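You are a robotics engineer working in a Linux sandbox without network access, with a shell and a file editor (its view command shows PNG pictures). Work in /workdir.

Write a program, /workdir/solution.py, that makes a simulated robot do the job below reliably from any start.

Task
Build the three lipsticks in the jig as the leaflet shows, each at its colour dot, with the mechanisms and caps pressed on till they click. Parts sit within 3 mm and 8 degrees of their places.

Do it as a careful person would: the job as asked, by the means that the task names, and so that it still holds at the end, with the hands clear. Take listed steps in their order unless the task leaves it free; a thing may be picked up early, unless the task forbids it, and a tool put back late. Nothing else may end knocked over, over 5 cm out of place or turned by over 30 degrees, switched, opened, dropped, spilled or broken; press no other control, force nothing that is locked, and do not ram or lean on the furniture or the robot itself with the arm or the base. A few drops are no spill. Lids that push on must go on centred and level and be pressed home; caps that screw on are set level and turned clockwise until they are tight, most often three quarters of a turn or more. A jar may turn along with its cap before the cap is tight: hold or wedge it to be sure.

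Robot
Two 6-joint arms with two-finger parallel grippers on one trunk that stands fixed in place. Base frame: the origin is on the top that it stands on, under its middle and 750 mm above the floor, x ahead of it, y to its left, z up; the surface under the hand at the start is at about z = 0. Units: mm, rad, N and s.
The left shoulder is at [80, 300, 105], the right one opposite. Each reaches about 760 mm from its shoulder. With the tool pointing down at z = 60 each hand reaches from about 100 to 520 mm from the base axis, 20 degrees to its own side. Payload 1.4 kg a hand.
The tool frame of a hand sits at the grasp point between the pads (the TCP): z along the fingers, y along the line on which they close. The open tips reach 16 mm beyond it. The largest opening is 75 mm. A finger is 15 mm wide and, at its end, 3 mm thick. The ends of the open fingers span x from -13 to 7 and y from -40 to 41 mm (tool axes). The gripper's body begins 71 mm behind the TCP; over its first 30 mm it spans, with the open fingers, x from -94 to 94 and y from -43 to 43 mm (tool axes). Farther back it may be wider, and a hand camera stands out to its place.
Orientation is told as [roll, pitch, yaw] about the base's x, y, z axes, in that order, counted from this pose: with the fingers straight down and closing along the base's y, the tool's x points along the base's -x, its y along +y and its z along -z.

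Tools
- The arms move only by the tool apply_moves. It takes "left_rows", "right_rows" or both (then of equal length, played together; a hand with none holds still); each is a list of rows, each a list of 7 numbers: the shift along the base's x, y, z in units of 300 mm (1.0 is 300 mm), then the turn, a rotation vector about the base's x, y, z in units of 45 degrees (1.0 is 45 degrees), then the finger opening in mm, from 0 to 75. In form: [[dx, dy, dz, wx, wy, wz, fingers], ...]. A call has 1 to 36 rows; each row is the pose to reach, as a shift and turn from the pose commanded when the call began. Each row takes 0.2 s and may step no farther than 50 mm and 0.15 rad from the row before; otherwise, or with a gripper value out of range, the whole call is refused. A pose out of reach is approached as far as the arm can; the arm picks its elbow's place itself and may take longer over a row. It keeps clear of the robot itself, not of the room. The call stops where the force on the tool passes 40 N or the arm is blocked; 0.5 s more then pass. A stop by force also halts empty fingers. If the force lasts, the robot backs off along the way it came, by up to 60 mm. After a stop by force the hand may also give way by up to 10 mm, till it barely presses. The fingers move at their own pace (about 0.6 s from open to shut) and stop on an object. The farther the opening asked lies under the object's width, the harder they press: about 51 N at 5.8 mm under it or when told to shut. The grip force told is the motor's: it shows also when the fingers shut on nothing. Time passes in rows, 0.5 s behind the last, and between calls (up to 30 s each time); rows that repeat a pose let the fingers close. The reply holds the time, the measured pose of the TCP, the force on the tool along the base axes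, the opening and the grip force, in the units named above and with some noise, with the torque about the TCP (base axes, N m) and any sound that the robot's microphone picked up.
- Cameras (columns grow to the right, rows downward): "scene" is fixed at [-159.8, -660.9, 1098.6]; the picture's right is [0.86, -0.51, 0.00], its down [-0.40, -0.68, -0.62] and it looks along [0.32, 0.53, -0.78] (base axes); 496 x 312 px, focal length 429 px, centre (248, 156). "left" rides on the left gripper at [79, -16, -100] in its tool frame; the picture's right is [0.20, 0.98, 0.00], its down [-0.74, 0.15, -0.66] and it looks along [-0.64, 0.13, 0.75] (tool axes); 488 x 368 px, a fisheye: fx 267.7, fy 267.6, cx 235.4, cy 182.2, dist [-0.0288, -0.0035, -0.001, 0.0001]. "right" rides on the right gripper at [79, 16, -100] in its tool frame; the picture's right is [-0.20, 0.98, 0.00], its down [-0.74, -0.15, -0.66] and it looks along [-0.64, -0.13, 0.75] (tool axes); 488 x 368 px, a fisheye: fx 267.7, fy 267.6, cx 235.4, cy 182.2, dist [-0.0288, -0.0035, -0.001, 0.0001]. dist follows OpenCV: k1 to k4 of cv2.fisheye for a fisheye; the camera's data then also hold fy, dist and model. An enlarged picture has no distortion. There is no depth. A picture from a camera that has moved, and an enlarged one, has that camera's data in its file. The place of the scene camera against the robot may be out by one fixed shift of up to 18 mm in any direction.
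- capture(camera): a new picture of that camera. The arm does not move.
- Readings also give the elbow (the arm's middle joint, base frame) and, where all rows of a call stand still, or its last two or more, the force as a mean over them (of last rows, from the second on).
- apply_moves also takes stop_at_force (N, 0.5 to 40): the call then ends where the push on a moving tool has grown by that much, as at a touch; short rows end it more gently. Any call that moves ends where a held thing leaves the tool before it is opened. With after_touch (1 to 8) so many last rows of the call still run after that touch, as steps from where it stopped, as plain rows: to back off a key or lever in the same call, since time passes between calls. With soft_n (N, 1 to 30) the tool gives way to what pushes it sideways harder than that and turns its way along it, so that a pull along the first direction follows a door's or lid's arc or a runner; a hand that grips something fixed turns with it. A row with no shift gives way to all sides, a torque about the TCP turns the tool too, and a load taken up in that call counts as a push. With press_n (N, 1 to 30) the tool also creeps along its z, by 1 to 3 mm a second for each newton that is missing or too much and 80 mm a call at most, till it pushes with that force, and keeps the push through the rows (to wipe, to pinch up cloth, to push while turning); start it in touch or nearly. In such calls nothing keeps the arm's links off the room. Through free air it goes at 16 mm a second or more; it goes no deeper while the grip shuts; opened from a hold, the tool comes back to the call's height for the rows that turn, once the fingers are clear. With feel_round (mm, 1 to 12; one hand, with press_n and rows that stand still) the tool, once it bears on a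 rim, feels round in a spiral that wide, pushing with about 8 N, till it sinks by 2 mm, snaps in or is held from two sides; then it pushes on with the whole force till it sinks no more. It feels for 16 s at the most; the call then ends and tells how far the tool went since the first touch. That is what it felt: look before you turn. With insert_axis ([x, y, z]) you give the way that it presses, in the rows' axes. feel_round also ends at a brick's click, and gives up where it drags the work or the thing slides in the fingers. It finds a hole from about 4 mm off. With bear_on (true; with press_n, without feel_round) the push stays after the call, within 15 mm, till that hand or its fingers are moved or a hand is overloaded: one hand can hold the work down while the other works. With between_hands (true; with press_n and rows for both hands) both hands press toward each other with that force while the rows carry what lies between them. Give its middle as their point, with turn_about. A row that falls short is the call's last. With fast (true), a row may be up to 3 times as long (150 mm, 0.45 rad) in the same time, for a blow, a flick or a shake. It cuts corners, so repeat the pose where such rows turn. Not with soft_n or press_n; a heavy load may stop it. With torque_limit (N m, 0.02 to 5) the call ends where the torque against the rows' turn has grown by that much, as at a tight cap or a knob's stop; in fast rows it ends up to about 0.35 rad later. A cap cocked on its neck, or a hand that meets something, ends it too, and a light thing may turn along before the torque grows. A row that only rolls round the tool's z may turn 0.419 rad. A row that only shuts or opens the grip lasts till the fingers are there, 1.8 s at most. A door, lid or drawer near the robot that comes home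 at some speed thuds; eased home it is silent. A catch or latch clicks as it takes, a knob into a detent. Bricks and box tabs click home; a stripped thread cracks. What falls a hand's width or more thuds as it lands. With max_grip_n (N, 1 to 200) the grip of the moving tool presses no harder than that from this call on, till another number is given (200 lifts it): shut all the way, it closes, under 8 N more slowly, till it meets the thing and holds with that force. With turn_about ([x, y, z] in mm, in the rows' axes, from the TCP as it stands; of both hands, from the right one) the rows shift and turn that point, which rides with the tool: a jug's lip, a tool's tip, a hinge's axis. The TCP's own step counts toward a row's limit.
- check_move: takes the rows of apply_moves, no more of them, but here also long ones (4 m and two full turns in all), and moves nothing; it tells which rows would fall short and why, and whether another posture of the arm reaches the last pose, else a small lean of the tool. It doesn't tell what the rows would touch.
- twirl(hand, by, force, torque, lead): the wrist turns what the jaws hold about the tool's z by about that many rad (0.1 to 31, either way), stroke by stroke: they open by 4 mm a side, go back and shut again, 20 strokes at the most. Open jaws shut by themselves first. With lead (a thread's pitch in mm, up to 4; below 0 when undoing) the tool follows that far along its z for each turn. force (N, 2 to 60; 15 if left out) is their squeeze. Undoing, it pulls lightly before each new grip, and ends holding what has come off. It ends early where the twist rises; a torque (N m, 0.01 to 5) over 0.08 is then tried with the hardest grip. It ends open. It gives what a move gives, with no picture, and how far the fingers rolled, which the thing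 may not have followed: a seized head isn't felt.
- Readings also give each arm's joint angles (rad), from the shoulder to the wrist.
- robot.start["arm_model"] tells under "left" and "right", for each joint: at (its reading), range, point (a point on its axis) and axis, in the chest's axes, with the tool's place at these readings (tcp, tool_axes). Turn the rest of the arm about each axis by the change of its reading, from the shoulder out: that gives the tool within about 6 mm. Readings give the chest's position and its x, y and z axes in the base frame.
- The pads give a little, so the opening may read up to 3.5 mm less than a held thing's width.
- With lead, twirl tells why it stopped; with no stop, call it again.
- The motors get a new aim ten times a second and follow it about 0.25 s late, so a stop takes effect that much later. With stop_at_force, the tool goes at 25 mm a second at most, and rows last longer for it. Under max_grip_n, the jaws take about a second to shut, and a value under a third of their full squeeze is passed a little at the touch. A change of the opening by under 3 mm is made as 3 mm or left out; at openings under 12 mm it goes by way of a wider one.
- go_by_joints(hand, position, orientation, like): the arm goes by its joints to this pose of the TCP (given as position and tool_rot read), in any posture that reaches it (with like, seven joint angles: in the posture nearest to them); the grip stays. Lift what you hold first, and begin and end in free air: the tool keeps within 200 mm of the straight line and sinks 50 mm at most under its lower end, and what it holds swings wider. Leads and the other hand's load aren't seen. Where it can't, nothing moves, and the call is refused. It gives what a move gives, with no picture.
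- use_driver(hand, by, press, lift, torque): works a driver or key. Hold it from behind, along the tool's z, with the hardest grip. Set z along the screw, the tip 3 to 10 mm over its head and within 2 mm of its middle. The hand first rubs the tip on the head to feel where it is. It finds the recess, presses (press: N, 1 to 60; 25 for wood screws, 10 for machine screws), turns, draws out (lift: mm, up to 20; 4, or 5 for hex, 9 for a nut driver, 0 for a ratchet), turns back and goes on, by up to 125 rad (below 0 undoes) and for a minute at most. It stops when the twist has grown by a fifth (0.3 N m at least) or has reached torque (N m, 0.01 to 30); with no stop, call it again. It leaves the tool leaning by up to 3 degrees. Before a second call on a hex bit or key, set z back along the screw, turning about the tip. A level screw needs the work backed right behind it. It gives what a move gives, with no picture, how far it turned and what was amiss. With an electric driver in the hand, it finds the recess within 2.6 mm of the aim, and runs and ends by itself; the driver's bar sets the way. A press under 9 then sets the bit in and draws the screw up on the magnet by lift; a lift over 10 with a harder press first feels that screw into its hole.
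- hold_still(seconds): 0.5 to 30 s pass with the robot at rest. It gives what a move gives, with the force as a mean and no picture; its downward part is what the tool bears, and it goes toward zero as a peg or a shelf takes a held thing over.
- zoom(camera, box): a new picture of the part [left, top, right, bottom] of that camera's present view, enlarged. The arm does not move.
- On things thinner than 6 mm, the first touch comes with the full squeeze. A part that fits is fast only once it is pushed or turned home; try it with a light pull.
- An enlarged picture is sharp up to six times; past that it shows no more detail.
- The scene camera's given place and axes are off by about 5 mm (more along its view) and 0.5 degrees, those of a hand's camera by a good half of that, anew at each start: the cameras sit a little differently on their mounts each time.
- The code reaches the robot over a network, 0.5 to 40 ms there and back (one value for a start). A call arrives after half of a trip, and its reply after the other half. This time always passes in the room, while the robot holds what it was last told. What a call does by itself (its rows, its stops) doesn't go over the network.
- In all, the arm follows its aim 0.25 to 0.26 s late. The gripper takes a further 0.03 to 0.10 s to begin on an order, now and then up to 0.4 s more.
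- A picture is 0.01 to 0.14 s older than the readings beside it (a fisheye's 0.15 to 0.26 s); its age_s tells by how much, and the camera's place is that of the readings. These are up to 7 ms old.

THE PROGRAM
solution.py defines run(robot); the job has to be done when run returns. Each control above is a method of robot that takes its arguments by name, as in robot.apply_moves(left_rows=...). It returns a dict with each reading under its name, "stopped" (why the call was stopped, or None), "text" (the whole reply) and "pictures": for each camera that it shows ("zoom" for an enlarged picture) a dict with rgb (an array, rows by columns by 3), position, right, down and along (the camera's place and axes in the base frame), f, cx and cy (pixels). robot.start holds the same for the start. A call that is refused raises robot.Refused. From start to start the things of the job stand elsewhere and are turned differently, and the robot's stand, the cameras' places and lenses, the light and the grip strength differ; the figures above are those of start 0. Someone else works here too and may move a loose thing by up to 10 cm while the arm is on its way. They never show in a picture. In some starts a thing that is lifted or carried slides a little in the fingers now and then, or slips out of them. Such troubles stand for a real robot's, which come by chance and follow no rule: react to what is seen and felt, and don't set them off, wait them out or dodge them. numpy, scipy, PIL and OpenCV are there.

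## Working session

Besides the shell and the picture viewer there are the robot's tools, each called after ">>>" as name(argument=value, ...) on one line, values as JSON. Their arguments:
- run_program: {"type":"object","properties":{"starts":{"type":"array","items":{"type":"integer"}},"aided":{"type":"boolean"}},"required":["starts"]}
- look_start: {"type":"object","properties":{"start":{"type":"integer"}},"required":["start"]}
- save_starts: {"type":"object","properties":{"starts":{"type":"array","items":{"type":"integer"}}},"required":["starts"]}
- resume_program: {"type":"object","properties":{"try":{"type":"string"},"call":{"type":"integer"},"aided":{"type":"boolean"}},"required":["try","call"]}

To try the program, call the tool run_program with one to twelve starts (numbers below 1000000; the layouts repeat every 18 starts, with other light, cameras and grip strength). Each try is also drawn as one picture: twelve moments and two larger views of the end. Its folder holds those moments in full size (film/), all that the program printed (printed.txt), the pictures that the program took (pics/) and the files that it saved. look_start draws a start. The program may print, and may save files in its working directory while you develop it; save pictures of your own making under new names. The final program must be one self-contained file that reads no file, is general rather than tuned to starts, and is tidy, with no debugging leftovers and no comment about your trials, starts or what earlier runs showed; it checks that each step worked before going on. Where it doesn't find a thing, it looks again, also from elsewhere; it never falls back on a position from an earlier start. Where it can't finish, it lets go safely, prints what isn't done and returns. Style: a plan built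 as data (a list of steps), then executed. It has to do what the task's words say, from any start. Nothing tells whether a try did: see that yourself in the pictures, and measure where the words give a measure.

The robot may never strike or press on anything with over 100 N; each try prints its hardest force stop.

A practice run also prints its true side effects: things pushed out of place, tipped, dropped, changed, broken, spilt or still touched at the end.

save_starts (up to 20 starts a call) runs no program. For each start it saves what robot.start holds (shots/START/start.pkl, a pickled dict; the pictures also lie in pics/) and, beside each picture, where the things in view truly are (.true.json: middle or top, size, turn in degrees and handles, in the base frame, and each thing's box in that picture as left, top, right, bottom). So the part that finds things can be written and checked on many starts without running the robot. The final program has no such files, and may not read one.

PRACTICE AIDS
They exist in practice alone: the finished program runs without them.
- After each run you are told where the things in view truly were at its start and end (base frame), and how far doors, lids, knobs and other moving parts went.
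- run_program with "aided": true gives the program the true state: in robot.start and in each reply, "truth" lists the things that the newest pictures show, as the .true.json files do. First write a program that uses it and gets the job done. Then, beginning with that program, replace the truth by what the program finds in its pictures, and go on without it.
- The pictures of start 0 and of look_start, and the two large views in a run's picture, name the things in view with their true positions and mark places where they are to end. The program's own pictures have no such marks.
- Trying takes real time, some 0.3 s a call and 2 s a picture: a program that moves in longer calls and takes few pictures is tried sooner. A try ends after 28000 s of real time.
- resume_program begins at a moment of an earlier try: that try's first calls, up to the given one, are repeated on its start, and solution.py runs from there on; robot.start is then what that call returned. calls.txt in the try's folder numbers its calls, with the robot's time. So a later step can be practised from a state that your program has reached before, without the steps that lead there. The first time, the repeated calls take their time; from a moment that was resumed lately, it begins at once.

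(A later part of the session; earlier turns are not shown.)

```bash
cd /workdir; cat dev/src/40*.py dev/src/50*.py
```

```text
# ---------------------------------------------------------------- arms

def camera_pose(data):
    axes = np.c_[data['right'], data['down'], data['along']]
    return Pose(data['position'], turn(rotation_vector(axes)))


def ball(centre, radius):
    """Points that mark out a ball, to be framed in a picture."""
    return centre + radius * unit(grid([-1, 0, 1], [-1, 0, 1], [-1, 0, 1]))


class Misreading:
    """How the tool's true pose follows from the joint readings. Each joint has an offset and sags
    under the hand's weight; at the start pose the position and the sag read as zeroed."""
    USUAL = np.array([[0] * 6, [0, 0.18, 0.23, 0.15, 0.35, 0], [0] * 6]) * DEG
    SCATTER = np.array([[0.4, 0.5, 0.5, 2.2, 1.4, 2.2], [0, 0.06, 0.08, 0.2, 0.3, 0],
                        [1.5 / DEG] * 3 + [0.2] * 3]) * DEG

    def __init__(self, chain, deviations=0.0):
        self.chain = chain
        self.offsets, self.sag, slack = self.USUAL + self.SCATTER * deviations
        play = self.play(chain.home)
        spin = turn(slack[3:] - (play - self.offsets) @ chain.axes)
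        self.anchor = Pose(chain.tool.p + slack[:3] - spin @ chain.links(chain.home + play)[0].p, spin)

    def play(self, q):
        tool, points, axes = self.chain.links(q)
        weight = (tool @ Pose([-30, 0, -110])).p[..., None, :]
        return self.offsets - self.sag * (np.cross(weight - points, UP) * axes).sum(-1) / 100

    def pose_at(self, q):
        return self.anchor @ self.chain.links(q + self.play(q))[0]

    def joints_for(self, poses):
        """The joint readings at which the tool has these poses, and their margin to any limit."""
        q, solved = self.chain.solve(self.anchor.inverse() @ poses)
        q = q - self.play(q)
        return q, np.where(solved, self.chain.margin(q), -1.0)


class Arm:
    """One arm. Its poses are the true ones, as far as its misreading is known."""
    CRUISE, INNER, OUTER = 138.0, 180.0, 330.0
    WIDE = 75.0

    def __init__(self, robot, side):
        self.robot, self.side, self.inward = robot, side, -1 if side == 'left' else 1
        self.chain = Chain(robot.start['arm_model'][side], robot.start['chest position'])
        self.reply, self.lens = robot.start, robot.start['pictures'][side]
        self.nominal = self.mount = self.told.inverse() @ camera_pose(self.lens)
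        self.model, self.opening, self.load = Misreading(self.chain), self.WIDE, None

    def reading(self, name):
        return np.array(self.reply[f'{self.side}_{name}'], float)

    @property
    def told(self):
        spin = Rotation.from_euler('xyz', self.reading('tool_rot')).as_matrix()
        return Pose(self.reading('position'), spin @ attitude(0.0, 0.0))

    @property
    def pose(self):
        return self.model.pose_at(self.chain.solve(self.told)[0])

    def margin(self, poses):
        return self.model.joints_for(poses)[1]

    def told_for(self, poses):
        return self.chain.links(self.model.joints_for(poses)[0])[0]

    def rows(self, changes):
        rows = [[*change[:3] / 300, *change[3:] / (45 * DEG), self.opening] for change in changes]
        return {f'{self.side}_rows': np.array(rows).tolist()}

    def call(self, control, **arguments):
        try:
            return getattr(self.robot, control)(**arguments)
        except self.robot.Refused as refusal:
            raise Setback(f'the robot refused a call: {refusal}') from refusal

    @property
    def empty(self):
        """Whether the fingers have shut on nothing."""
        return self.reading('width') < 3

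    def send(self, changes, **options):
        self.reply = self.call('apply_moves', **self.rows(changes), **options)
        if self.load and self.empty:
            raise Setback(f'the {self.load} is not between the fingers')
        return self.reply

    def follow(self, poses, **options):
        """Moves through the poses and rests at the last."""
        wanted, done = self.told_for(poses), 0
        while done < len(wanted.p):
            ahead = np.vstack([np.zeros(6), self.told.change_to(wanted[done:done + 18])])
            rows = []
            for a, b in zip(ahead, ahead[1:]):
                count = int(max(np.linalg.norm((b - a)[:3]) / 45, np.linalg.norm((b - a)[3:]) / 0.14)) + 1
                rows += list(np.linspace(a, b, count + 1)[1:])
            if self.send(rows + rows[-1:], **options)['stopped']:
                raise Setback(f"the {self.side} arm was stopped: {self.reply['stopped']}")
            done += 18

    def glide(self, goal, step=30.0, **options):
        """Moves straight to the goal."""
        self.follow(straight(self.pose, goal, step), **options)

    def ease(self, goal, gain, **options):
        """Moves to the goal's height, and makes up for a share of all other error. Each move scatters
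        a little, and a full correction would only add to that."""
        here = self.pose
        change = here.change_to(goal)
        self.glide(here.nudged(change * [gain, gain, 1, gain, gain, gain]), **options)

    def settle(self, goal, tolerance, **options):
        """Glides to the goal, and again until the soft joints have come near enough. It backs off
        if something is in the way."""
        start, resting = self.pose, self.reading('wrist_force')
        for gain in (1.0, 0.7, 0.7, 0.7):
            self.ease(goal, gain, **options)
            distance, angle = np.linalg.norm(self.pose.change_to(goal).reshape(2, 3), axis=1)
            if distance < tolerance and angle < tolerance * DEG:
                return
            if gain < 1 and distance > tolerance + 4 and np.linalg.norm(self.reading('wrist_force') - resting) > 8:
                self.glide(start)
                break
        if distance > tolerance + 4:
            raise Setback(f'the {self.side} arm stays {distance:.0f} mm short of its goal')

    def bear_down(self, start, distance, force, for_click=False):
        """Lowers the tool from about the start pose by the distance, or till it presses with the
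        force or a click is heard. The soft joints store the push like a spring, so it is then taken
        back. Returns how far the tool got and whether there was a click."""
        def aim_between(first, last, error=np.zeros(6)):
            depths = np.linspace(first, last, int(abs(last - first) / 3) + 2)
            poses = self.told_for(start.nudged(np.outer(depths, [0, 0, -1, 0, 0, 0])))
            changes = poses[0].change_to(poses[1:]) + error
            return self.send([*changes, changes[-1]])

        aside = self.pose.change_to(start) * [1, 1, 0, 0, 0, 0]
        asked = gone = start.p[2] - self.pose.p[2]
        resting, clicked, stopped = self.reading('wrist_force')[2], False, None
        while (not (clicked or stopped) and (for_click or gone < distance - 0.6) and asked - gone < 2.8 * force + 5
               and self.reading('wrist_force')[2] - resting < force):
            step = np.clip(max(distance - gone, 0.6 * (asked - gone)), 2.0, 9.0)
            reply = aim_between(asked, asked + step, aside * (not for_click))
            asked, gone, aside = asked + step, start.p[2] - self.pose.p[2], 0 * aside
            clicked, stopped = 'snap' in reply['text'] or 'click' in reply['text'], reply['stopped']
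        if asked - gone > 4 and not stopped:
            aim_between(asked, gone + 2.5)
        return gone, clicked

    def station(self, bearing, radius, height, tilt):
        """A pose that faces straight away from the arm's foot."""
        return Pose(np.r_[self.chain.foot + radius * np.array([np.cos(bearing), np.sin(bearing)]), height],
                    attitude(bearing, tilt))

    def raised(self, pose):
        """The pose lifted to where the hand and its load clear everything on the table, away from
        the arm's foot and leaning outward as little as the wrist then needs."""
        if pose.p[2] > self.CRUISE - 6:
            return pose
        radius, bearing = self.chain.polar(pose.p)
        outward = np.array([np.cos(bearing), np.sin(bearing), 0])
        shift = UP * (self.CRUISE - pose.p[2]) + outward * max(0.0, self.INNER - radius)
        leans = np.outer(np.arange(0, 41, 4) * DEG, np.cross(outward, UP))
        options = pose.nudged(np.c_[np.tile(shift, (len(leans), 1)), leans])
        return options[np.argmax(np.minimum(self.margin(options), 0.04))]

    def climb(self, pose):
        """Poses from the pose straight up out of the parts, and on to the raised pose."""
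        clear = pose.shifted(UP * max(0.0, 88 - pose.p[2]))
        return joined(straight(pose, clear), straight(clear, self.raised(pose)))

    def arc(self, start, goal):
        """Poses from start to goal that swing round the arm's foot, drawn in so as to pass the leaflet."""
        def in_polar(pose, limit):
            radius, bearing = self.chain.polar(pose.p)
            spin = Rotation.from_matrix(turn(-UP * bearing) @ pose.R @ attitude(0.0, 0.0))
            return np.array([min(radius, limit), bearing, pose.p[2], *spin.as_euler('zyx')])

        limit = self.OUTER if np.linalg.norm(goal.p - start.p) > 40 else np.inf
        knots = [in_polar(start, np.inf), in_polar(start, limit), in_polar(goal, limit), in_polar(goal, np.inf)]
        way = [knots[0]]
        for a, b in zip(knots, knots[1:]):
            change = abs(b - a)
            length = np.linalg.norm(change[:3] * [1, max(a[0], b[0]), 1])
            count = int(np.ceil(max(length / 35, (change[1] + np.linalg.norm(change[3:])) / 0.13)))
            way += list(np.linspace(a, b, count + 1)[1:])
        radius, bearing, height, *angles = np.transpose(way)
        spin = Rotation.from_euler('zyx', np.transpose(angles)).as_matrix()
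        return Pose(np.c_[self.chain.foot + (radius * [np.cos(bearing), np.sin(bearing)]).T, height],
                    turn(np.outer(bearing, UP)) @ spin @ attitude(0.0, 0.0))

    def rise(self):
        if self.pose.p[2] < self.CRUISE - 6:
            self.follow(self.climb(self.pose))

    def swing_over(self, goal):
        """Rises and swings to over the goal, or to the goal itself if that is high enough."""
        self.rise()
        self.follow(self.arc(self.pose, self.raised(goal)))

    def travel(self, goal):
        """Rises, swings over and comes down on the goal."""
        self.swing_over(goal)
        self.settle(goal, 4.0)

    def can_reach(self, goal, spare):
        """Whether the robot finds the way to the goal clear of its own body, with so much to spare."""
        self.rise()
        ends = joined(goal.shifted(UP * 45), goal)
        nearer = ends.shifted(np.r_[spare * unit(self.chain.foot - goal.p[:2]), 0])
        way = joined(self.arc(self.pose, self.raised(goal))[::-2][::-1], ends[0], nearer)
        text = self.call('check_move', **self.rows(self.told.change_to(self.told_for(way))))['text']
        short = re.search(r'fall short: row [\d, ]*?(\d+) \(', text)
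        return 'body' not in text and 'other arm' not in text and not (short and int(short[1]) > len(way.p) - 3)

    def set_fingers(self, opening):
        self.opening = opening
        self.send(np.zeros((3, 6)))
        return float(self.reading('width'))

    def look(self, points):
        """An enlarged picture that holds the points. It carries the tool's pose and the joint readings."""
        local = (self.pose @ self.mount).inward(points)
        angle = np.arctan2(np.hypot(*local[:, :2].T), local[:, 2])[:, None]
        pixels = [self.lens['cx'], self.lens['cy']] + self.lens['f'] * angle * unit(local[:, :2])
        size = np.array(self.lens['rgb'].shape[1::-1])
        low = np.clip(pixels.min(0), 0, size - 30)
        high = np.clip(pixels.max(0), low + 30, size)
        data = self.call('zoom', camera=self.side, box=[*map(float, low), *map(float, high)])['pictures']['zoom']
        q = self.chain.solve(camera_pose(data) @ self.nominal.inverse())[0]
        tool = self.model.pose_at(q)
        picture = Picture(data, tool @ self.mount, [Body(Fingers(float(self.reading('width'))), tool)])
        picture.tool, picture.joints = tool, q
        return picture


# ---------------------------------------------------------------- the room

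def hand_points(opening):
    """Points on the outside of the fingers, the gripper's body and the camera, in the tool's frame."""
    z, across, out, side = grid([17, 12, 6, -2, -11, -25, -45], np.linspace(0, 1, 5), [0, 1], [-1, 1]).T
    thick = np.interp(z, [-45, -11, 17], [21, 7.5, 3])
    fingers = np.c_[5.5 + across * (0.9 * z - 27), side * (opening / 2 + out * thick), z]
    return np.vstack([fingers, grid([-94, -44, 8], [-50, 0, 50], [-71, -130]), ball([86, 0, -108], 36)])


class Room:
    """What is known of the table: the jig, the parts that lie about and the three stacks in the jig."""
    WALL_GAP, WORK_REACH = 560.0, 410.0

    def __init__(self, arms):
        self.arms, self.jig, self.leaflet = arms, None, None
        self.loose, self.trays, self.stacks, self.holes = [], [], [[], [], []], {}

    def built(self, jig):
        """The parts of the stacks, which are kept in the jig's frame, for a jig at this pose."""
        return [Part(part.kind, part.colour, jig @ part.pose) for stack in self.stacks for part in stack]

    def seat(self, hole, height):
        return self.jig @ Pose(JIG.HOLES[hole] + UP * height)

    def parts(self):
        return self.loose + self.built(self.jig)

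    def carrier(self):
        return next((arm for arm in self.arms if arm.load), None)

    def update(self, picture, fallen=()):
        """Brings the list of loose parts in line with a picture. Parts of the fallen kinds and colours
        are sought on their sides too."""
        known, seen = self.parts(), standing_parts(picture)
        seen += [part for kind, colour in fallen for part in lying_parts(picture, kind, colour)]
        for part in [part for part in self.loose if np.linalg.norm(part.pose.p - picture.camera.p) < 300]:
            others = [other.body for other in known if other is not part]
            twins = [twin for twin in seen if str(twin) == str(part) and np.linalg.norm(twin.pose.p - part.pose.p) < 20]
            if twins:
                part.pose = max(twins, key=lambda twin: twin.support).pose
            elif (in_full_view(picture, part.shape, part.pose, others)
                  and fit_resting(picture, part.shape, part.pose, 7.0).support < 0.33):
                self.loose.remove(part)
        rivals = distinct(seen + self.parts(), lambda part: picture.ground(picture.project(part.top), 30.0), 11.0)
        rivals = distinct(rivals, lambda part: picture.ground(picture.project(part.middle), 15.0), 8.0)
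        seen = [part for part in rivals if part in seen and self.is_free(part.middle)]
        self.loose = distinct(seen + self.loose, lambda part: part.middle[:2], 16.0)

    def is_free(self, place):
        """Whether a loose part of this job can stand at the place."""
        x, y, _ = self.jig.inward(place)
        on_jig = abs(x + 4) < 37.5 and abs(y) < 117.5
        return abs(y) < self.WORK_REACH and not on_jig and self.leaflet_gap(place) > -30 * (not self.leaflet)

    def is_bare(self, points, spare=0.0):
        """Whether the table under the points is clear of the trays, the jig and all behind it."""
        x, y, _ = np.moveaxis(self.jig.inward(points), -1, 0)
        bare = (x < -40 - spare) | ((x < 30) & (abs(y) > 120 + spare))
        for place in self.trays:
            bare &= np.linalg.norm(points[..., :2] - place[:2], axis=-1) > 50 + spare
        return bare

    def leaflet_gap(self, points):
        """Distance from the leaflet, or from anywhere that it may be as long as it has not been seen."""
        x, y, _ = np.moveaxis((self.leaflet or self.jig @ LEAFLET.USUAL).inward(points), -1, 0)
        ahead, aside = (0, 0) if self.leaflet else (35, 110)
        return np.maximum(-x - ahead, abs(y) - aside - LEAFLET.CORNERS[1, 1])

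    def furniture_gap(self, points):
        """Distance of the points from the leaflet, the wall and the trunk."""
        return np.min([self.leaflet_gap(points), self.WALL_GAP - self.jig.inward(points)[..., 1],
                       np.linalg.norm(points[..., :2] + 0.2 * points[..., 2:] * [1, 0], axis=-1) - 40], 0)

    def elbow_room(self, arm, points):
        """Distance of a hand's points from the furniture and, roughly, from the arms' feet."""
        return np.min([self.furniture_gap(points)] + [
            np.linalg.norm(points[..., :2] - each.chain.foot, axis=-1) - (42 if each is arm else 90)
            for each in self.arms], 0)

    def clutter_gap(self, points, but_at=(0, 0)):
        """Distance of the points from the parts, each taken as a column that stands on the table,
        but for those at the given place."""
        gap = np.full(points.shape[:-1], 99.0)
        for part in self.parts():
            if np.linalg.norm(part.pose.p[:2] - but_at[:2]) > 3:
                radius = part.shape.radius if part.pose.upright else part.shape.reach
                top = part.middle[2] + part.shape.depth(-part.pose.axis[2])
                beside = np.linalg.norm(points[..., :2] - part.middle[:2], axis=-1) - radius
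                gap = np.minimum(gap, np.maximum(beside, points[..., 2] - top))
        return gap

    def viewpoint(self, arm, target, swing=0.0, tilt=10 * DEG, distance=270.0):
        """A safe pose near the wanted kind that shows the target clear of the fingers, and its cost."""
        swings, tilts, distances = grid(span(90, 15) * DEG, np.arange(0, 51, 10) * DEG, np.arange(220, 521, 30)).T
        R = attitude(arm.chain.polar(target)[1] + swings, tilts)
        ray = unit(np.array([-0.3, -arm.mount.p[1] / 300, 1.0]))
        poses = Pose(target - (R @ (arm.mount.p + distances[:, None] * ray)[..., None])[..., 0], R)
        cost = (((swings - swing) / (50 * DEG)) ** 2 + ((tilts - tilt) / (20 * DEG)) ** 2
                + ((distances - distance) / 60) ** 2)
        points = (poses[:, None] @ Pose(hand_points(arm.WIDE))).p
        radius, bearing = arm.chain.polar(poses.p)
        safe = ((arm.margin(poses) > 0.05) & (poses.p[:, 2] > arm.CRUISE - 5) & (radius > 150)
                & (abs(bearing) < 85 * DEG) & (self.elbow_room(arm, points).min(-1) > 30))
        cost = np.where(safe, cost, np.inf)
        return poses[np.argmin(cost)], cost.min()

    def allows(self, arm, goal, spare=0.0):
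        """Whether the arm can go to the goal, and leave it again, without touching furniture or itself."""
        over = arm.raised(goal)
        way = joined(arm.climb(goal), arm.arc(over, arm.station(arm.chain.polar(goal.p)[1], 250, over.p[2], 0.0)))
        if self.leaflet_gap((way[:, None] @ Pose(hand_points(42.0))).p).min() < 8:
            return False
        self.make_way_for(arm)
        return arm.can_reach(goal, spare)

    def park(self, arm):
        """Draws an arm back to its own side and raises its hand."""
        for bearing in -arm.inward * np.array([25, 10, 0]) * DEG:
            rest = arm.station(bearing, 200, 420, 70 * DEG)
            if self.jig and self.furniture_gap(rest.outward(hand_points(arm.WIDE))).min() > 10:
                break
        if np.linalg.norm(arm.pose.p - rest.p) > 40:
            arm.swing_over(rest)

    def make_way_for(self, arm):
        self.park(self.arms[arm is self.arms[0]])
```

```bash
cd /workdir; cat dev/src/70*.py
```

```text
# ---------------------------------------------------------------- handling

# How each kind of part is gripped and put in: its width at the fingers and the length that they
# leave bare at its foot; then, over the jig's top, the height of the ledge that would stop the
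# fingers and those of the part's foot when it enters, is let go and rests; and the lean from which
# it rights itself on the table.
Fitting = namedtuple('Fitting', 'width bare ledge entry release rest lean clicks')
FITTINGS = {
    'base': Fitting(24.0, 14.5, 0.0, 0.0, -12.0, -12.0, 15 * DEG, False),
    'weight': Fitting(18.0, 6.7, 18.0, 18.0, 14.2, -9.0, 30 * DEG, False),
    'mechanism': Fitting(16.8, 33.0, 0.0, 18.0, 4.0, 4.0, 0.0, True),
    'bullet': Fitting(11.6, 21.0, 58.0, 58.0, 38.0, 25.0, 0.0, False),
    'collar': Fitting(24.0, 2.5, 0.0, 63.0, 20.0, 20.0, 35 * DEG, False),
    'cap': Fitting(24.0, 13.0, 0.0, 63.0, 29.0, 29.0, 10 * DEG, True),
}
PLAY, STEEPEST, LOW_THINGS = 18.0, 44 * DEG, 16.0


def hold_for(kind, tilts):
    """The tool's poses in a part's frame when it grips the part at these tilts. Fingers that come
    square to the part reach a little past its axis."""
    R = attitude(0.0, tilts)
    height = FITTINGS[kind].bare + 5.6 * np.sin(np.abs(tilts)) + np.cos(tilts)
    past = np.interp(np.abs(tilts), [50 * DEG, 90 * DEG], [0.0, 3.5])
    return Pose(np.multiply.outer(height, UP) - R @ Fingers.PINCH + past[:, None] * R[..., 2], R)


def tilt_of(holds):
    return np.arctan2(holds.axis[..., 0], -holds.axis[..., 2])


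def relaxed(kind, holds, goal):
    """The holds as they serve at the goal. A part that was taken up lying is stood on the table with
    a lean, so that the hand need not lie so flat."""
    leans = FITTINGS[kind].lean * (tilt_of(holds) > STEEPEST) * goal.upright
    spins, edge = turn(np.multiply.outer(leans, [0, 1, 0])), np.array([SHAPES[kind].radius, 0, 0])
    return Pose(edge - spins @ edge, spins) @ holds


def placements(room, arm, kind, holds, pose):
    """A part at the pose, turned about its own axis in all ways, and for each hold and turn what
    it costs the arm to be there. The cost is infinite where it cannot be."""
    stances = pose @ Pose(np.zeros((36, 3)), turn(np.outer(np.arange(36) * 10 * DEG, UP)))
    tools = stances[None] @ holds[:, None]
    across = tools.R[..., 1]
    swing = wrap(np.arctan2(-across[..., 0], across[..., 1]) - arm.chain.polar(pose.p)[1])
    costs = np.full(swing.shape, np.inf)
    fair = ((abs(swing) < 110 * DEG) & (abs(across[..., 2]) < 0.12) & (tools.axis[..., 2] < -0.45)
            & (arm.chain.polar(tools.p)[0] < 660))
    if fair.any():
        tools, hand = tools[fair], hand_points(FITTINGS[kind].width + PLAY)
        points = (tools[:, None] @ Pose(hand)).p
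        sight = pose.p + ((tools @ arm.mount).p - pose.p)[:, None] * np.linspace(0.1, 0.9, 25)[:, None]
        margin = np.minimum(arm.margin(tools), arm.margin(tools.shifted(UP * 50)))
        clutter, furniture = room.clutter_gap(points, pose.p).min(-1), room.furniture_gap(points).min(-1)
        too_low = (points[..., 2] < np.where(room.is_bare(points), 2.0, LOW_THINGS)) & (hand[:, 2] < -20)
        grounded = (too_low | JIG.contains(room.jig.inward(points) + UP * 4)).any(-1)
        cost = ((swing[fair] / (60 * DEG)) ** 2 + 3 * np.clip(1 - margin / 0.25, 0, 1) ** 2
                + 8 * np.clip(1 - clutter / 14, 0, 1) ** 2 + 5 * np.clip(1 - furniture / 35, 0, 1) ** 2
                + 3 * np.clip(1 - room.elbow_room(arm, points).min(-1) / 35, 0, 2.5) ** 2
                + 4 * np.clip(1 - room.clutter_gap(sight, pose.p).min(-1) / 14, 0, 1.5) ** 2
                + (arm.chain.polar(tools.p)[0] / 450) ** 4)
        costs[fair] = np.where((margin > 0.03) & (clutter > 2) & (furniture > 6) & ~grounded, cost, np.inf)
    return stances, costs


@dataclass(eq=False)
class Grasp:
    """A way to take a part: its pose, turned as suits the arm, and the tool's pose in its frame."""
    arm: Arm
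    part: Part
    stance: Pose
    hold: Pose
    cost: float

    @property
    def tool(self):
        return self.stance @ self.hold


def grasps(room, part):
    """The ways for either arm to take a part."""
    tilts = (span(40, 5) if part.pose.upright else np.array([48, 52, 56, 62, 70, 90, -90])) * DEG
    slants = tilts - 8 * DEG if part.pose.upright else 90 * DEG - abs(tilts)
    holds, options = hold_for(part.kind, tilts), []
    for arm in room.arms:
        stances, costs = placements(room, arm, part.kind, holds, part.pose)
        for hold, slant, some in zip(holds, slants, costs):
            options += [Grasp(arm, part, stances[k], hold, cost + (slant / (20 * DEG)) ** 2)
                        for k, cost in enumerate(some) if cost < np.inf]
    return options


def leading_to(room, options, goal):
    """Those of the grasps with which the part can then be brought to the goal, the best first."""
    total = {}
    for arm in room.arms:
        own = [grasp for grasp in options if grasp.arm is arm]
        if own:
            kind, holds = own[0].part.kind, {id(grasp.hold): grasp.hold for grasp in own}
            costs = placements(room, arm, kind, relaxed(kind, joined(*holds.values()), goal), goal)[1]
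            later = dict(zip(holds, costs.min(1)))
            total.update({grasp: grasp.cost + later[id(grasp.hold)] for grasp in own})
    return sorted((grasp for grasp in total if total[grasp] < np.inf), key=total.get)


def best_grasp(room, options, goal, spare):
    """The best grasp for the goal that the robot allows. Those that it does not are struck off."""
    for grasp in leading_to(room, options, goal):
        if room.allows(grasp.arm, grasp.tool, spare):
            return grasp
        options.remove(grasp)
    return None


def free_spots(room, near):
    """Upright poses on the bare table between the robot and the jig, the nearest first."""
    places = grid([135, 165, 195, 225], room.jig.p[1] + span(360, 30), [0])
    free = (room.clutter_gap(places) > 35) & room.is_bare(places, 25.0)
    for arm in room.arms:
        free &= arm.chain.polar(places)[0] > 170
    return [Pose(place) for place in sorted(places[free], key=lambda place: np.linalg.norm(place - near))]


def stages(room, part, seat):
    """Where the part may go next on its way to the seat, the most direct way first: to the seat, upright
    onto the table, or laid on the table so that it can be stood up from there."""
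    def passable(pose, goal):
        return leading_to(room, grasps(room, Part(part.kind, part.colour, pose)), goal)

    if part.pose.upright:
        yield seat
    spots = free_spots(room, part.pose.p)
    yield from (spot for spot in spots if passable(spot, seat))
    for spot in [] if part.pose.upright else spots:
        laid = [part.shape.lying(heading).shifted(spot.p) for heading in np.arange(12) * 30 * DEG]
        fair = [bool(passable(pose, spot)) for pose in laid]
        yield from (pose for k, pose in enumerate(laid) if fair[k - 1] and fair[k] and fair[(k + 1) % 12])


def close_up(arm, *bodies):
    """A picture that the bodies just fill."""
    return arm.look(np.vstack([pose.outward(circle(UP * z, shape.radius + 5, 8)[:, :3])
                               for shape, pose in bodies for z in (-4, shape.height + 3)]))


def measure_load(arm, *also, others=()):
    """Measures how the load sits in the fingers, where it may have slid or swung. Returns the picture,
    which also holds the further bodies, and the load as a body in it. The others may hide part of it."""
    own, shape = arm.load.pose, arm.load.shape
    own = own.nudged(np.r_[0, -own.p[1], 0, np.cross(own.axis, unit(own.axis * [1, 0, 1]))])
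    picture = close_up(arm, Body(shape, arm.pose @ own), *also)
    pose, pinch, across = picture.tool @ own, picture.tool.outward(Fingers.PINCH), picture.tool.R[:, 1]
    axes = np.c_[np.cross(across, pose.axis), across, pose.axis]
    prior = spread([2.0, 1.0, 2.0], np.array([0.5, 3.0, 0.1]) * DEG, axes)
    fit = picture.fit([shape.seen_at(pose)], prior, others, step=0.9)
    for reach, good in [(1.0, 1.0), (2.5, 0.45)]:
        if fit.support < good:
            ahead, along, pitch = grid(span(4 * reach, 0.8), span(8 * reach, 0.8), span(12 * reach, 1.5) * DEG).T
            spins = np.outer(pitch, across)
            changes = np.c_[np.c_[ahead, 0 * ahead, along] @ axes.T + np.cross(spins, pose.p - pinch), spins]
            moved = picture.fit([shape.seen_at(pose)], prior * reach ** 2, others, changes, step=0.9)
            fit = moved if moved.support > fit.support + 0.05 * reach else fit
    if fit.support < 0.35:
        raise Setback(f'the {arm.load} does not show in the fingers as it should')
    arm.load.pose = picture.tool.inverse() @ fit.pose
    return picture, Body(shape, fit.pose)


def pick(room, grasp):
    """Takes a loose part."""
    arm, wanted, fitting = grasp.arm, grasp.part, FITTINGS[grasp.part.kind]
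    arm.opening = fitting.width + PLAY
    arm.travel(grasp.tool.shifted(UP * max(0.0, 68 - grasp.stance.p[2] - fitting.bare * wanted.pose.upright)))
    room.update(arm.look(wanted.middle + grid([-50, 50], [-65, 65], [-20, 25])))
    part = next((part for part in room.loose
                 if str(part) == str(wanted) and np.linalg.norm(part.pose.p - wanted.pose.p) < 14), None)
    if part is None:
        raise Setback(f'the {wanted} is not where it was seen')
    stance = Pose(part.pose.p, grasp.stance.R)
    if room.clutter_gap((stance @ grasp.hold).outward(hand_points(arm.opening)), stance.p).min() < 0:
        raise Setback(f'there is no longer room for the hand round the {part}')
    room.loose.remove(part)
    grip(grasp, stance)


def grip(grasp, stance):
    """Comes down on a part that is at about this pose, by pictures, and lifts it. It is then the
    arm's load, with its pose in the tool's frame."""
    arm, part, fitting = grasp.arm, grasp.part, FITTINGS[grasp.part.kind]
    clear = part.shape.height + 5 - fitting.bare if stance.upright else part.shape.radius + 10
    for lift, tolerance, reach in [(clear, 3.0, 9.0), (0.0, 1.3, 4.0)]:
        arm.settle((stance @ grasp.hold).shifted(UP * lift), tolerance, step=10.0, stop_at_force=15)
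        picture = close_up(arm, Body(part.shape, stance))
        fit = fit_resting(picture, part.shape, stance, reach)
        if fit.support < 0.45:
            raise Setback(f'the {part} is not under the fingers')
        stance = fit.pose
    arm.load = Part(part.kind, part.colour, picture.tool.inverse() @ stance)
    if abs(arm.set_fingers(0.0) + 1.5 - fitting.width) > 2.5:
        let_go(arm)
        raise Setback(f'the fingers did not close on the {part}')
    arm.glide(arm.pose.shifted(UP * 15))
    measure_load(arm)


def bring(room, arm, hold, goal, height):
    """Carries the load to a height over the goal. Returns the goal, turned as suits the arm."""
    stances, (costs,) = placements(room, arm, arm.load.kind, hold[None], goal)
    for k in np.argsort(costs):
        if costs[k] < np.inf and room.allows(arm, stances[k] @ hold):
            arm.travel(stances[k].shifted(UP * height) @ hold)
            return stances[k]
    raise Setback(f'the {arm.load} sits in the fingers so that it cannot be put in its place')


def let_go(arm):
    """Opens the fingers and lifts them straight off the load."""
    kind, arm.load = arm.load.kind, None
    arm.set_fingers(FITTINGS[kind].width + PLAY)
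    arm.glide(arm.pose.shifted(UP * 45), step=12.0)


def put_down(room, arm, spot):
    """Sets the load down on the table, and looks how it has come to rest."""
    part = arm.load
    hold = relaxed(part.kind, part.pose.inverse(), spot)
    start = bring(room, arm, hold, spot.shifted(UP * 4), 26.0).shifted(UP * 6) @ hold
    arm.settle(start, 2.0)
    arm.bear_down(start, 20.0, 2.5)
    let_go(arm)
    room.update(arm.look(spot.p + grid([-50, 50], [-65, 65], [-10, 50])),
                [] if spot.upright else [(part.kind, part.colour)])


def set_aside(room, arm):
    """Sets the load down on a free spot: upright if the arm can, or else just as it is held."""
    spots = free_spots(room, arm.pose.p)
    for spot in spots:
        hold = relaxed(arm.load.kind, arm.load.pose.inverse(), spot)
        if placements(room, arm, arm.load.kind, hold[None], spot.shifted(UP * 4))[1].min() < 8:
            return put_down(room, arm, spot)
    for spot in spots:
        radius, bearing = arm.chain.polar(spot.p)
        start = arm.station(bearing, radius, 70.0, 10 * DEG)
        if radius < arm.OUTER and room.allows(arm, start):
            arm.travel(start)
            arm.bear_down(start, 60.0, 2.5)
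            return let_go(arm)
    raise DeadEnd(f'there is no free spot for the {arm.load}')


# ---------------------------------------------------------------- putting parts in

def sight_jig(room, arm, hole, height, others=()):
    """The jig's pose as it shows to an arm that is over one of its holes."""
    picture = arm.look(room.jig.outward(JIG.HOLES[hole] + grid([-40, 32], [-85, 85], [0, height])))
    fit = picture.fit([Body(JIG, room.jig)] + [part.body for part in room.built(room.jig)], spread(5.0, 0.7 * DEG),
                      others, shifts(span(12, 1.5), span(12, 1.5), span(6, 2)), step=2.5)
    if fit.support < 0.35:
        raise Setback('the jig does not show as it should')
    return fit.pose


def stack_bodies(room, hole, jig):
    return [Body(part.shape, jig @ part.pose) for part in room.stacks[hole]]


def fit_stack(room, picture, hole, jig, others):
    """The jig's pose as it follows from one stack, or from its empty hole."""
    bodies = stack_bodies(room, hole, jig) or [Body(JIG, jig)]
    fit = picture.fit(bodies, spread(1.5, 0.1 * DEG), [*others, Body(JIG, jig)],
                      shifts(span(4, 0.5), span(4, 0.5)), step=0.8)
    if fit.support < 0.35:
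        raise Setback('the seat does not show as it should')
    return fit.pose @ bodies[0].pose.inverse() @ jig


def sight_foot(room, arm, hole, jig):
    """From one picture of the load and its seat: the jig's pose, and where the load's foot is from
    the middle of the hole's mouth, in the jig's axes."""
    below = Pose(JIG.HOLES[hole] + UP * (FITTINGS[arm.load.kind].entry - 15))
    picture, held = measure_load(arm, Body(SHAPES['collar'], jig @ below), others=stack_bodies(room, hole, jig))
    jig = fit_stack(room, picture, hole, jig, [held])
    return jig, jig.inward(held.pose.p) - JIG.HOLES[hole]


def line_up(room, arm, hole):
    """Brings the load to just over its seat, and returns the last sight of its foot. It only ever
    goes down, since the joints jump aside when they reverse."""
    fitting, mouth = FITTINGS[arm.load.kind], JIG.HOLES[hole]
    seat = room.seat(hole, fitting.release)
    spin = room.jig.R.T @ bring(room, arm, arm.load.pose.inverse(), seat, fitting.entry - fitting.release + 27).R
    jig = sight_jig(room, arm, hole, fitting.entry, [measure_load(arm)[1]])

    def hover(gap, gain):
        arm.ease(jig @ Pose(mouth + UP * (fitting.entry + gap), spin) @ arm.load.pose.inverse(), gain)

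    for _ in range(4):
        hover(17, 1.0)
        gap = 17
        for _ in range(8):
            hover(min(gap - 2.5, max(gap - 6, 3.5)), 0.6)
            jig, foot = sight_foot(room, arm, hole, jig)
            gap = foot[2] - fitting.entry
            if gap < 5.5:
                break
        if gap < 5.5 and np.hypot(*foot[:2]) < 1.7:
            return jig, foot
        hover(22, 0.0)
    raise Setback(f'the {arm.load} does not come into line with its seat')


def drop_in(room, arm, hole, jig, lowest):
    """Lets a part that the fingers cannot follow fall from the mouth of its seat. So that it does not
    tumble, it must hang past the edge and free of the wall, with the fingers clear of the rim, which
    they touch when its foot is at the lowest. Returns whether it got past the edge."""
    fitting = FITTINGS[arm.load.kind]
    highest = fitting.entry - 2.8
    for _ in range(8):
        jig, foot = sight_foot(room, arm, hole, jig)
        if foot[2] > highest + 1.3 or (np.hypot(*foot[:2]) < 0.7 and lowest < foot[2] < highest):
            break
        arm.glide(arm.pose.shifted(0.7 * jig.R @ (UP * (lowest + highest) / 2 - foot)))
    if foot[2] < highest:
        arm.set_fingers(fitting.width + 2.5)
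    return foot[2] < highest


def insert(room, arm, hole):
    """Lines the load up and pushes it home. Returns the jig's pose."""
    part, fitting = arm.load, FITTINGS[arm.load.kind]
    jig, foot = line_up(room, arm, hole)
    start = arm.pose.shifted(jig.R @ (foot * [-0.6, -0.6, 0]))
    lowest = fitting.ledge - part.pose.inward([Fingers.TIP, Fingers.FLARE[0]])[:, 2].min() + 0.5
    distance = foot[2] - max(fitting.release, lowest)
    gone, clicked = arm.bear_down(start, distance - 3 * fitting.clicks, 8.0)
    if fitting.clicks:
        home = clicked or (gone > distance - 6.0 and arm.bear_down(start, distance, 30.0, for_click=True)[1])
    elif fitting.entry - fitting.release < 10:
        home = drop_in(room, arm, hole, jig, lowest)
    else:
        home = gone > distance - 1.6
    if not home:
        arm.glide(start.shifted(UP * 6), step=8.0)
        raise Setback(f'the {part} does not go home')
    return jig


def find_on_stack(room, arm, hole, jig, part):
    """Where a part, given in its place in the jig's frame, shows on top of its stack, and how far that
    is above its place. None if it does not show there."""
    expected = Body(part.shape, jig @ part.pose)
    picture = close_up(arm, Body(part.shape, expected.pose.shifted(UP * 6)),
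                       Body(SHAPES['base'], jig @ Pose(JIG.HOLES[hole] - UP * 8)))
    jig = fit_stack(room, picture, hole, jig, [expected])
    fit = picture.fit([Body(part.shape, jig @ part.pose)], spread([0.5, 0.5, 3.0], 0.5 * DEG),
                      [Body(JIG, jig), *stack_bodies(room, hole, jig)],
                      shifts(span(1, 0.5), span(1, 0.5), np.arange(-3, 14, 0.5)), step=0.8)
    return (fit.pose.p, jig.inward(fit.pose.p)[2] - part.pose.p[2]) if fit.support > 0.42 else None
```

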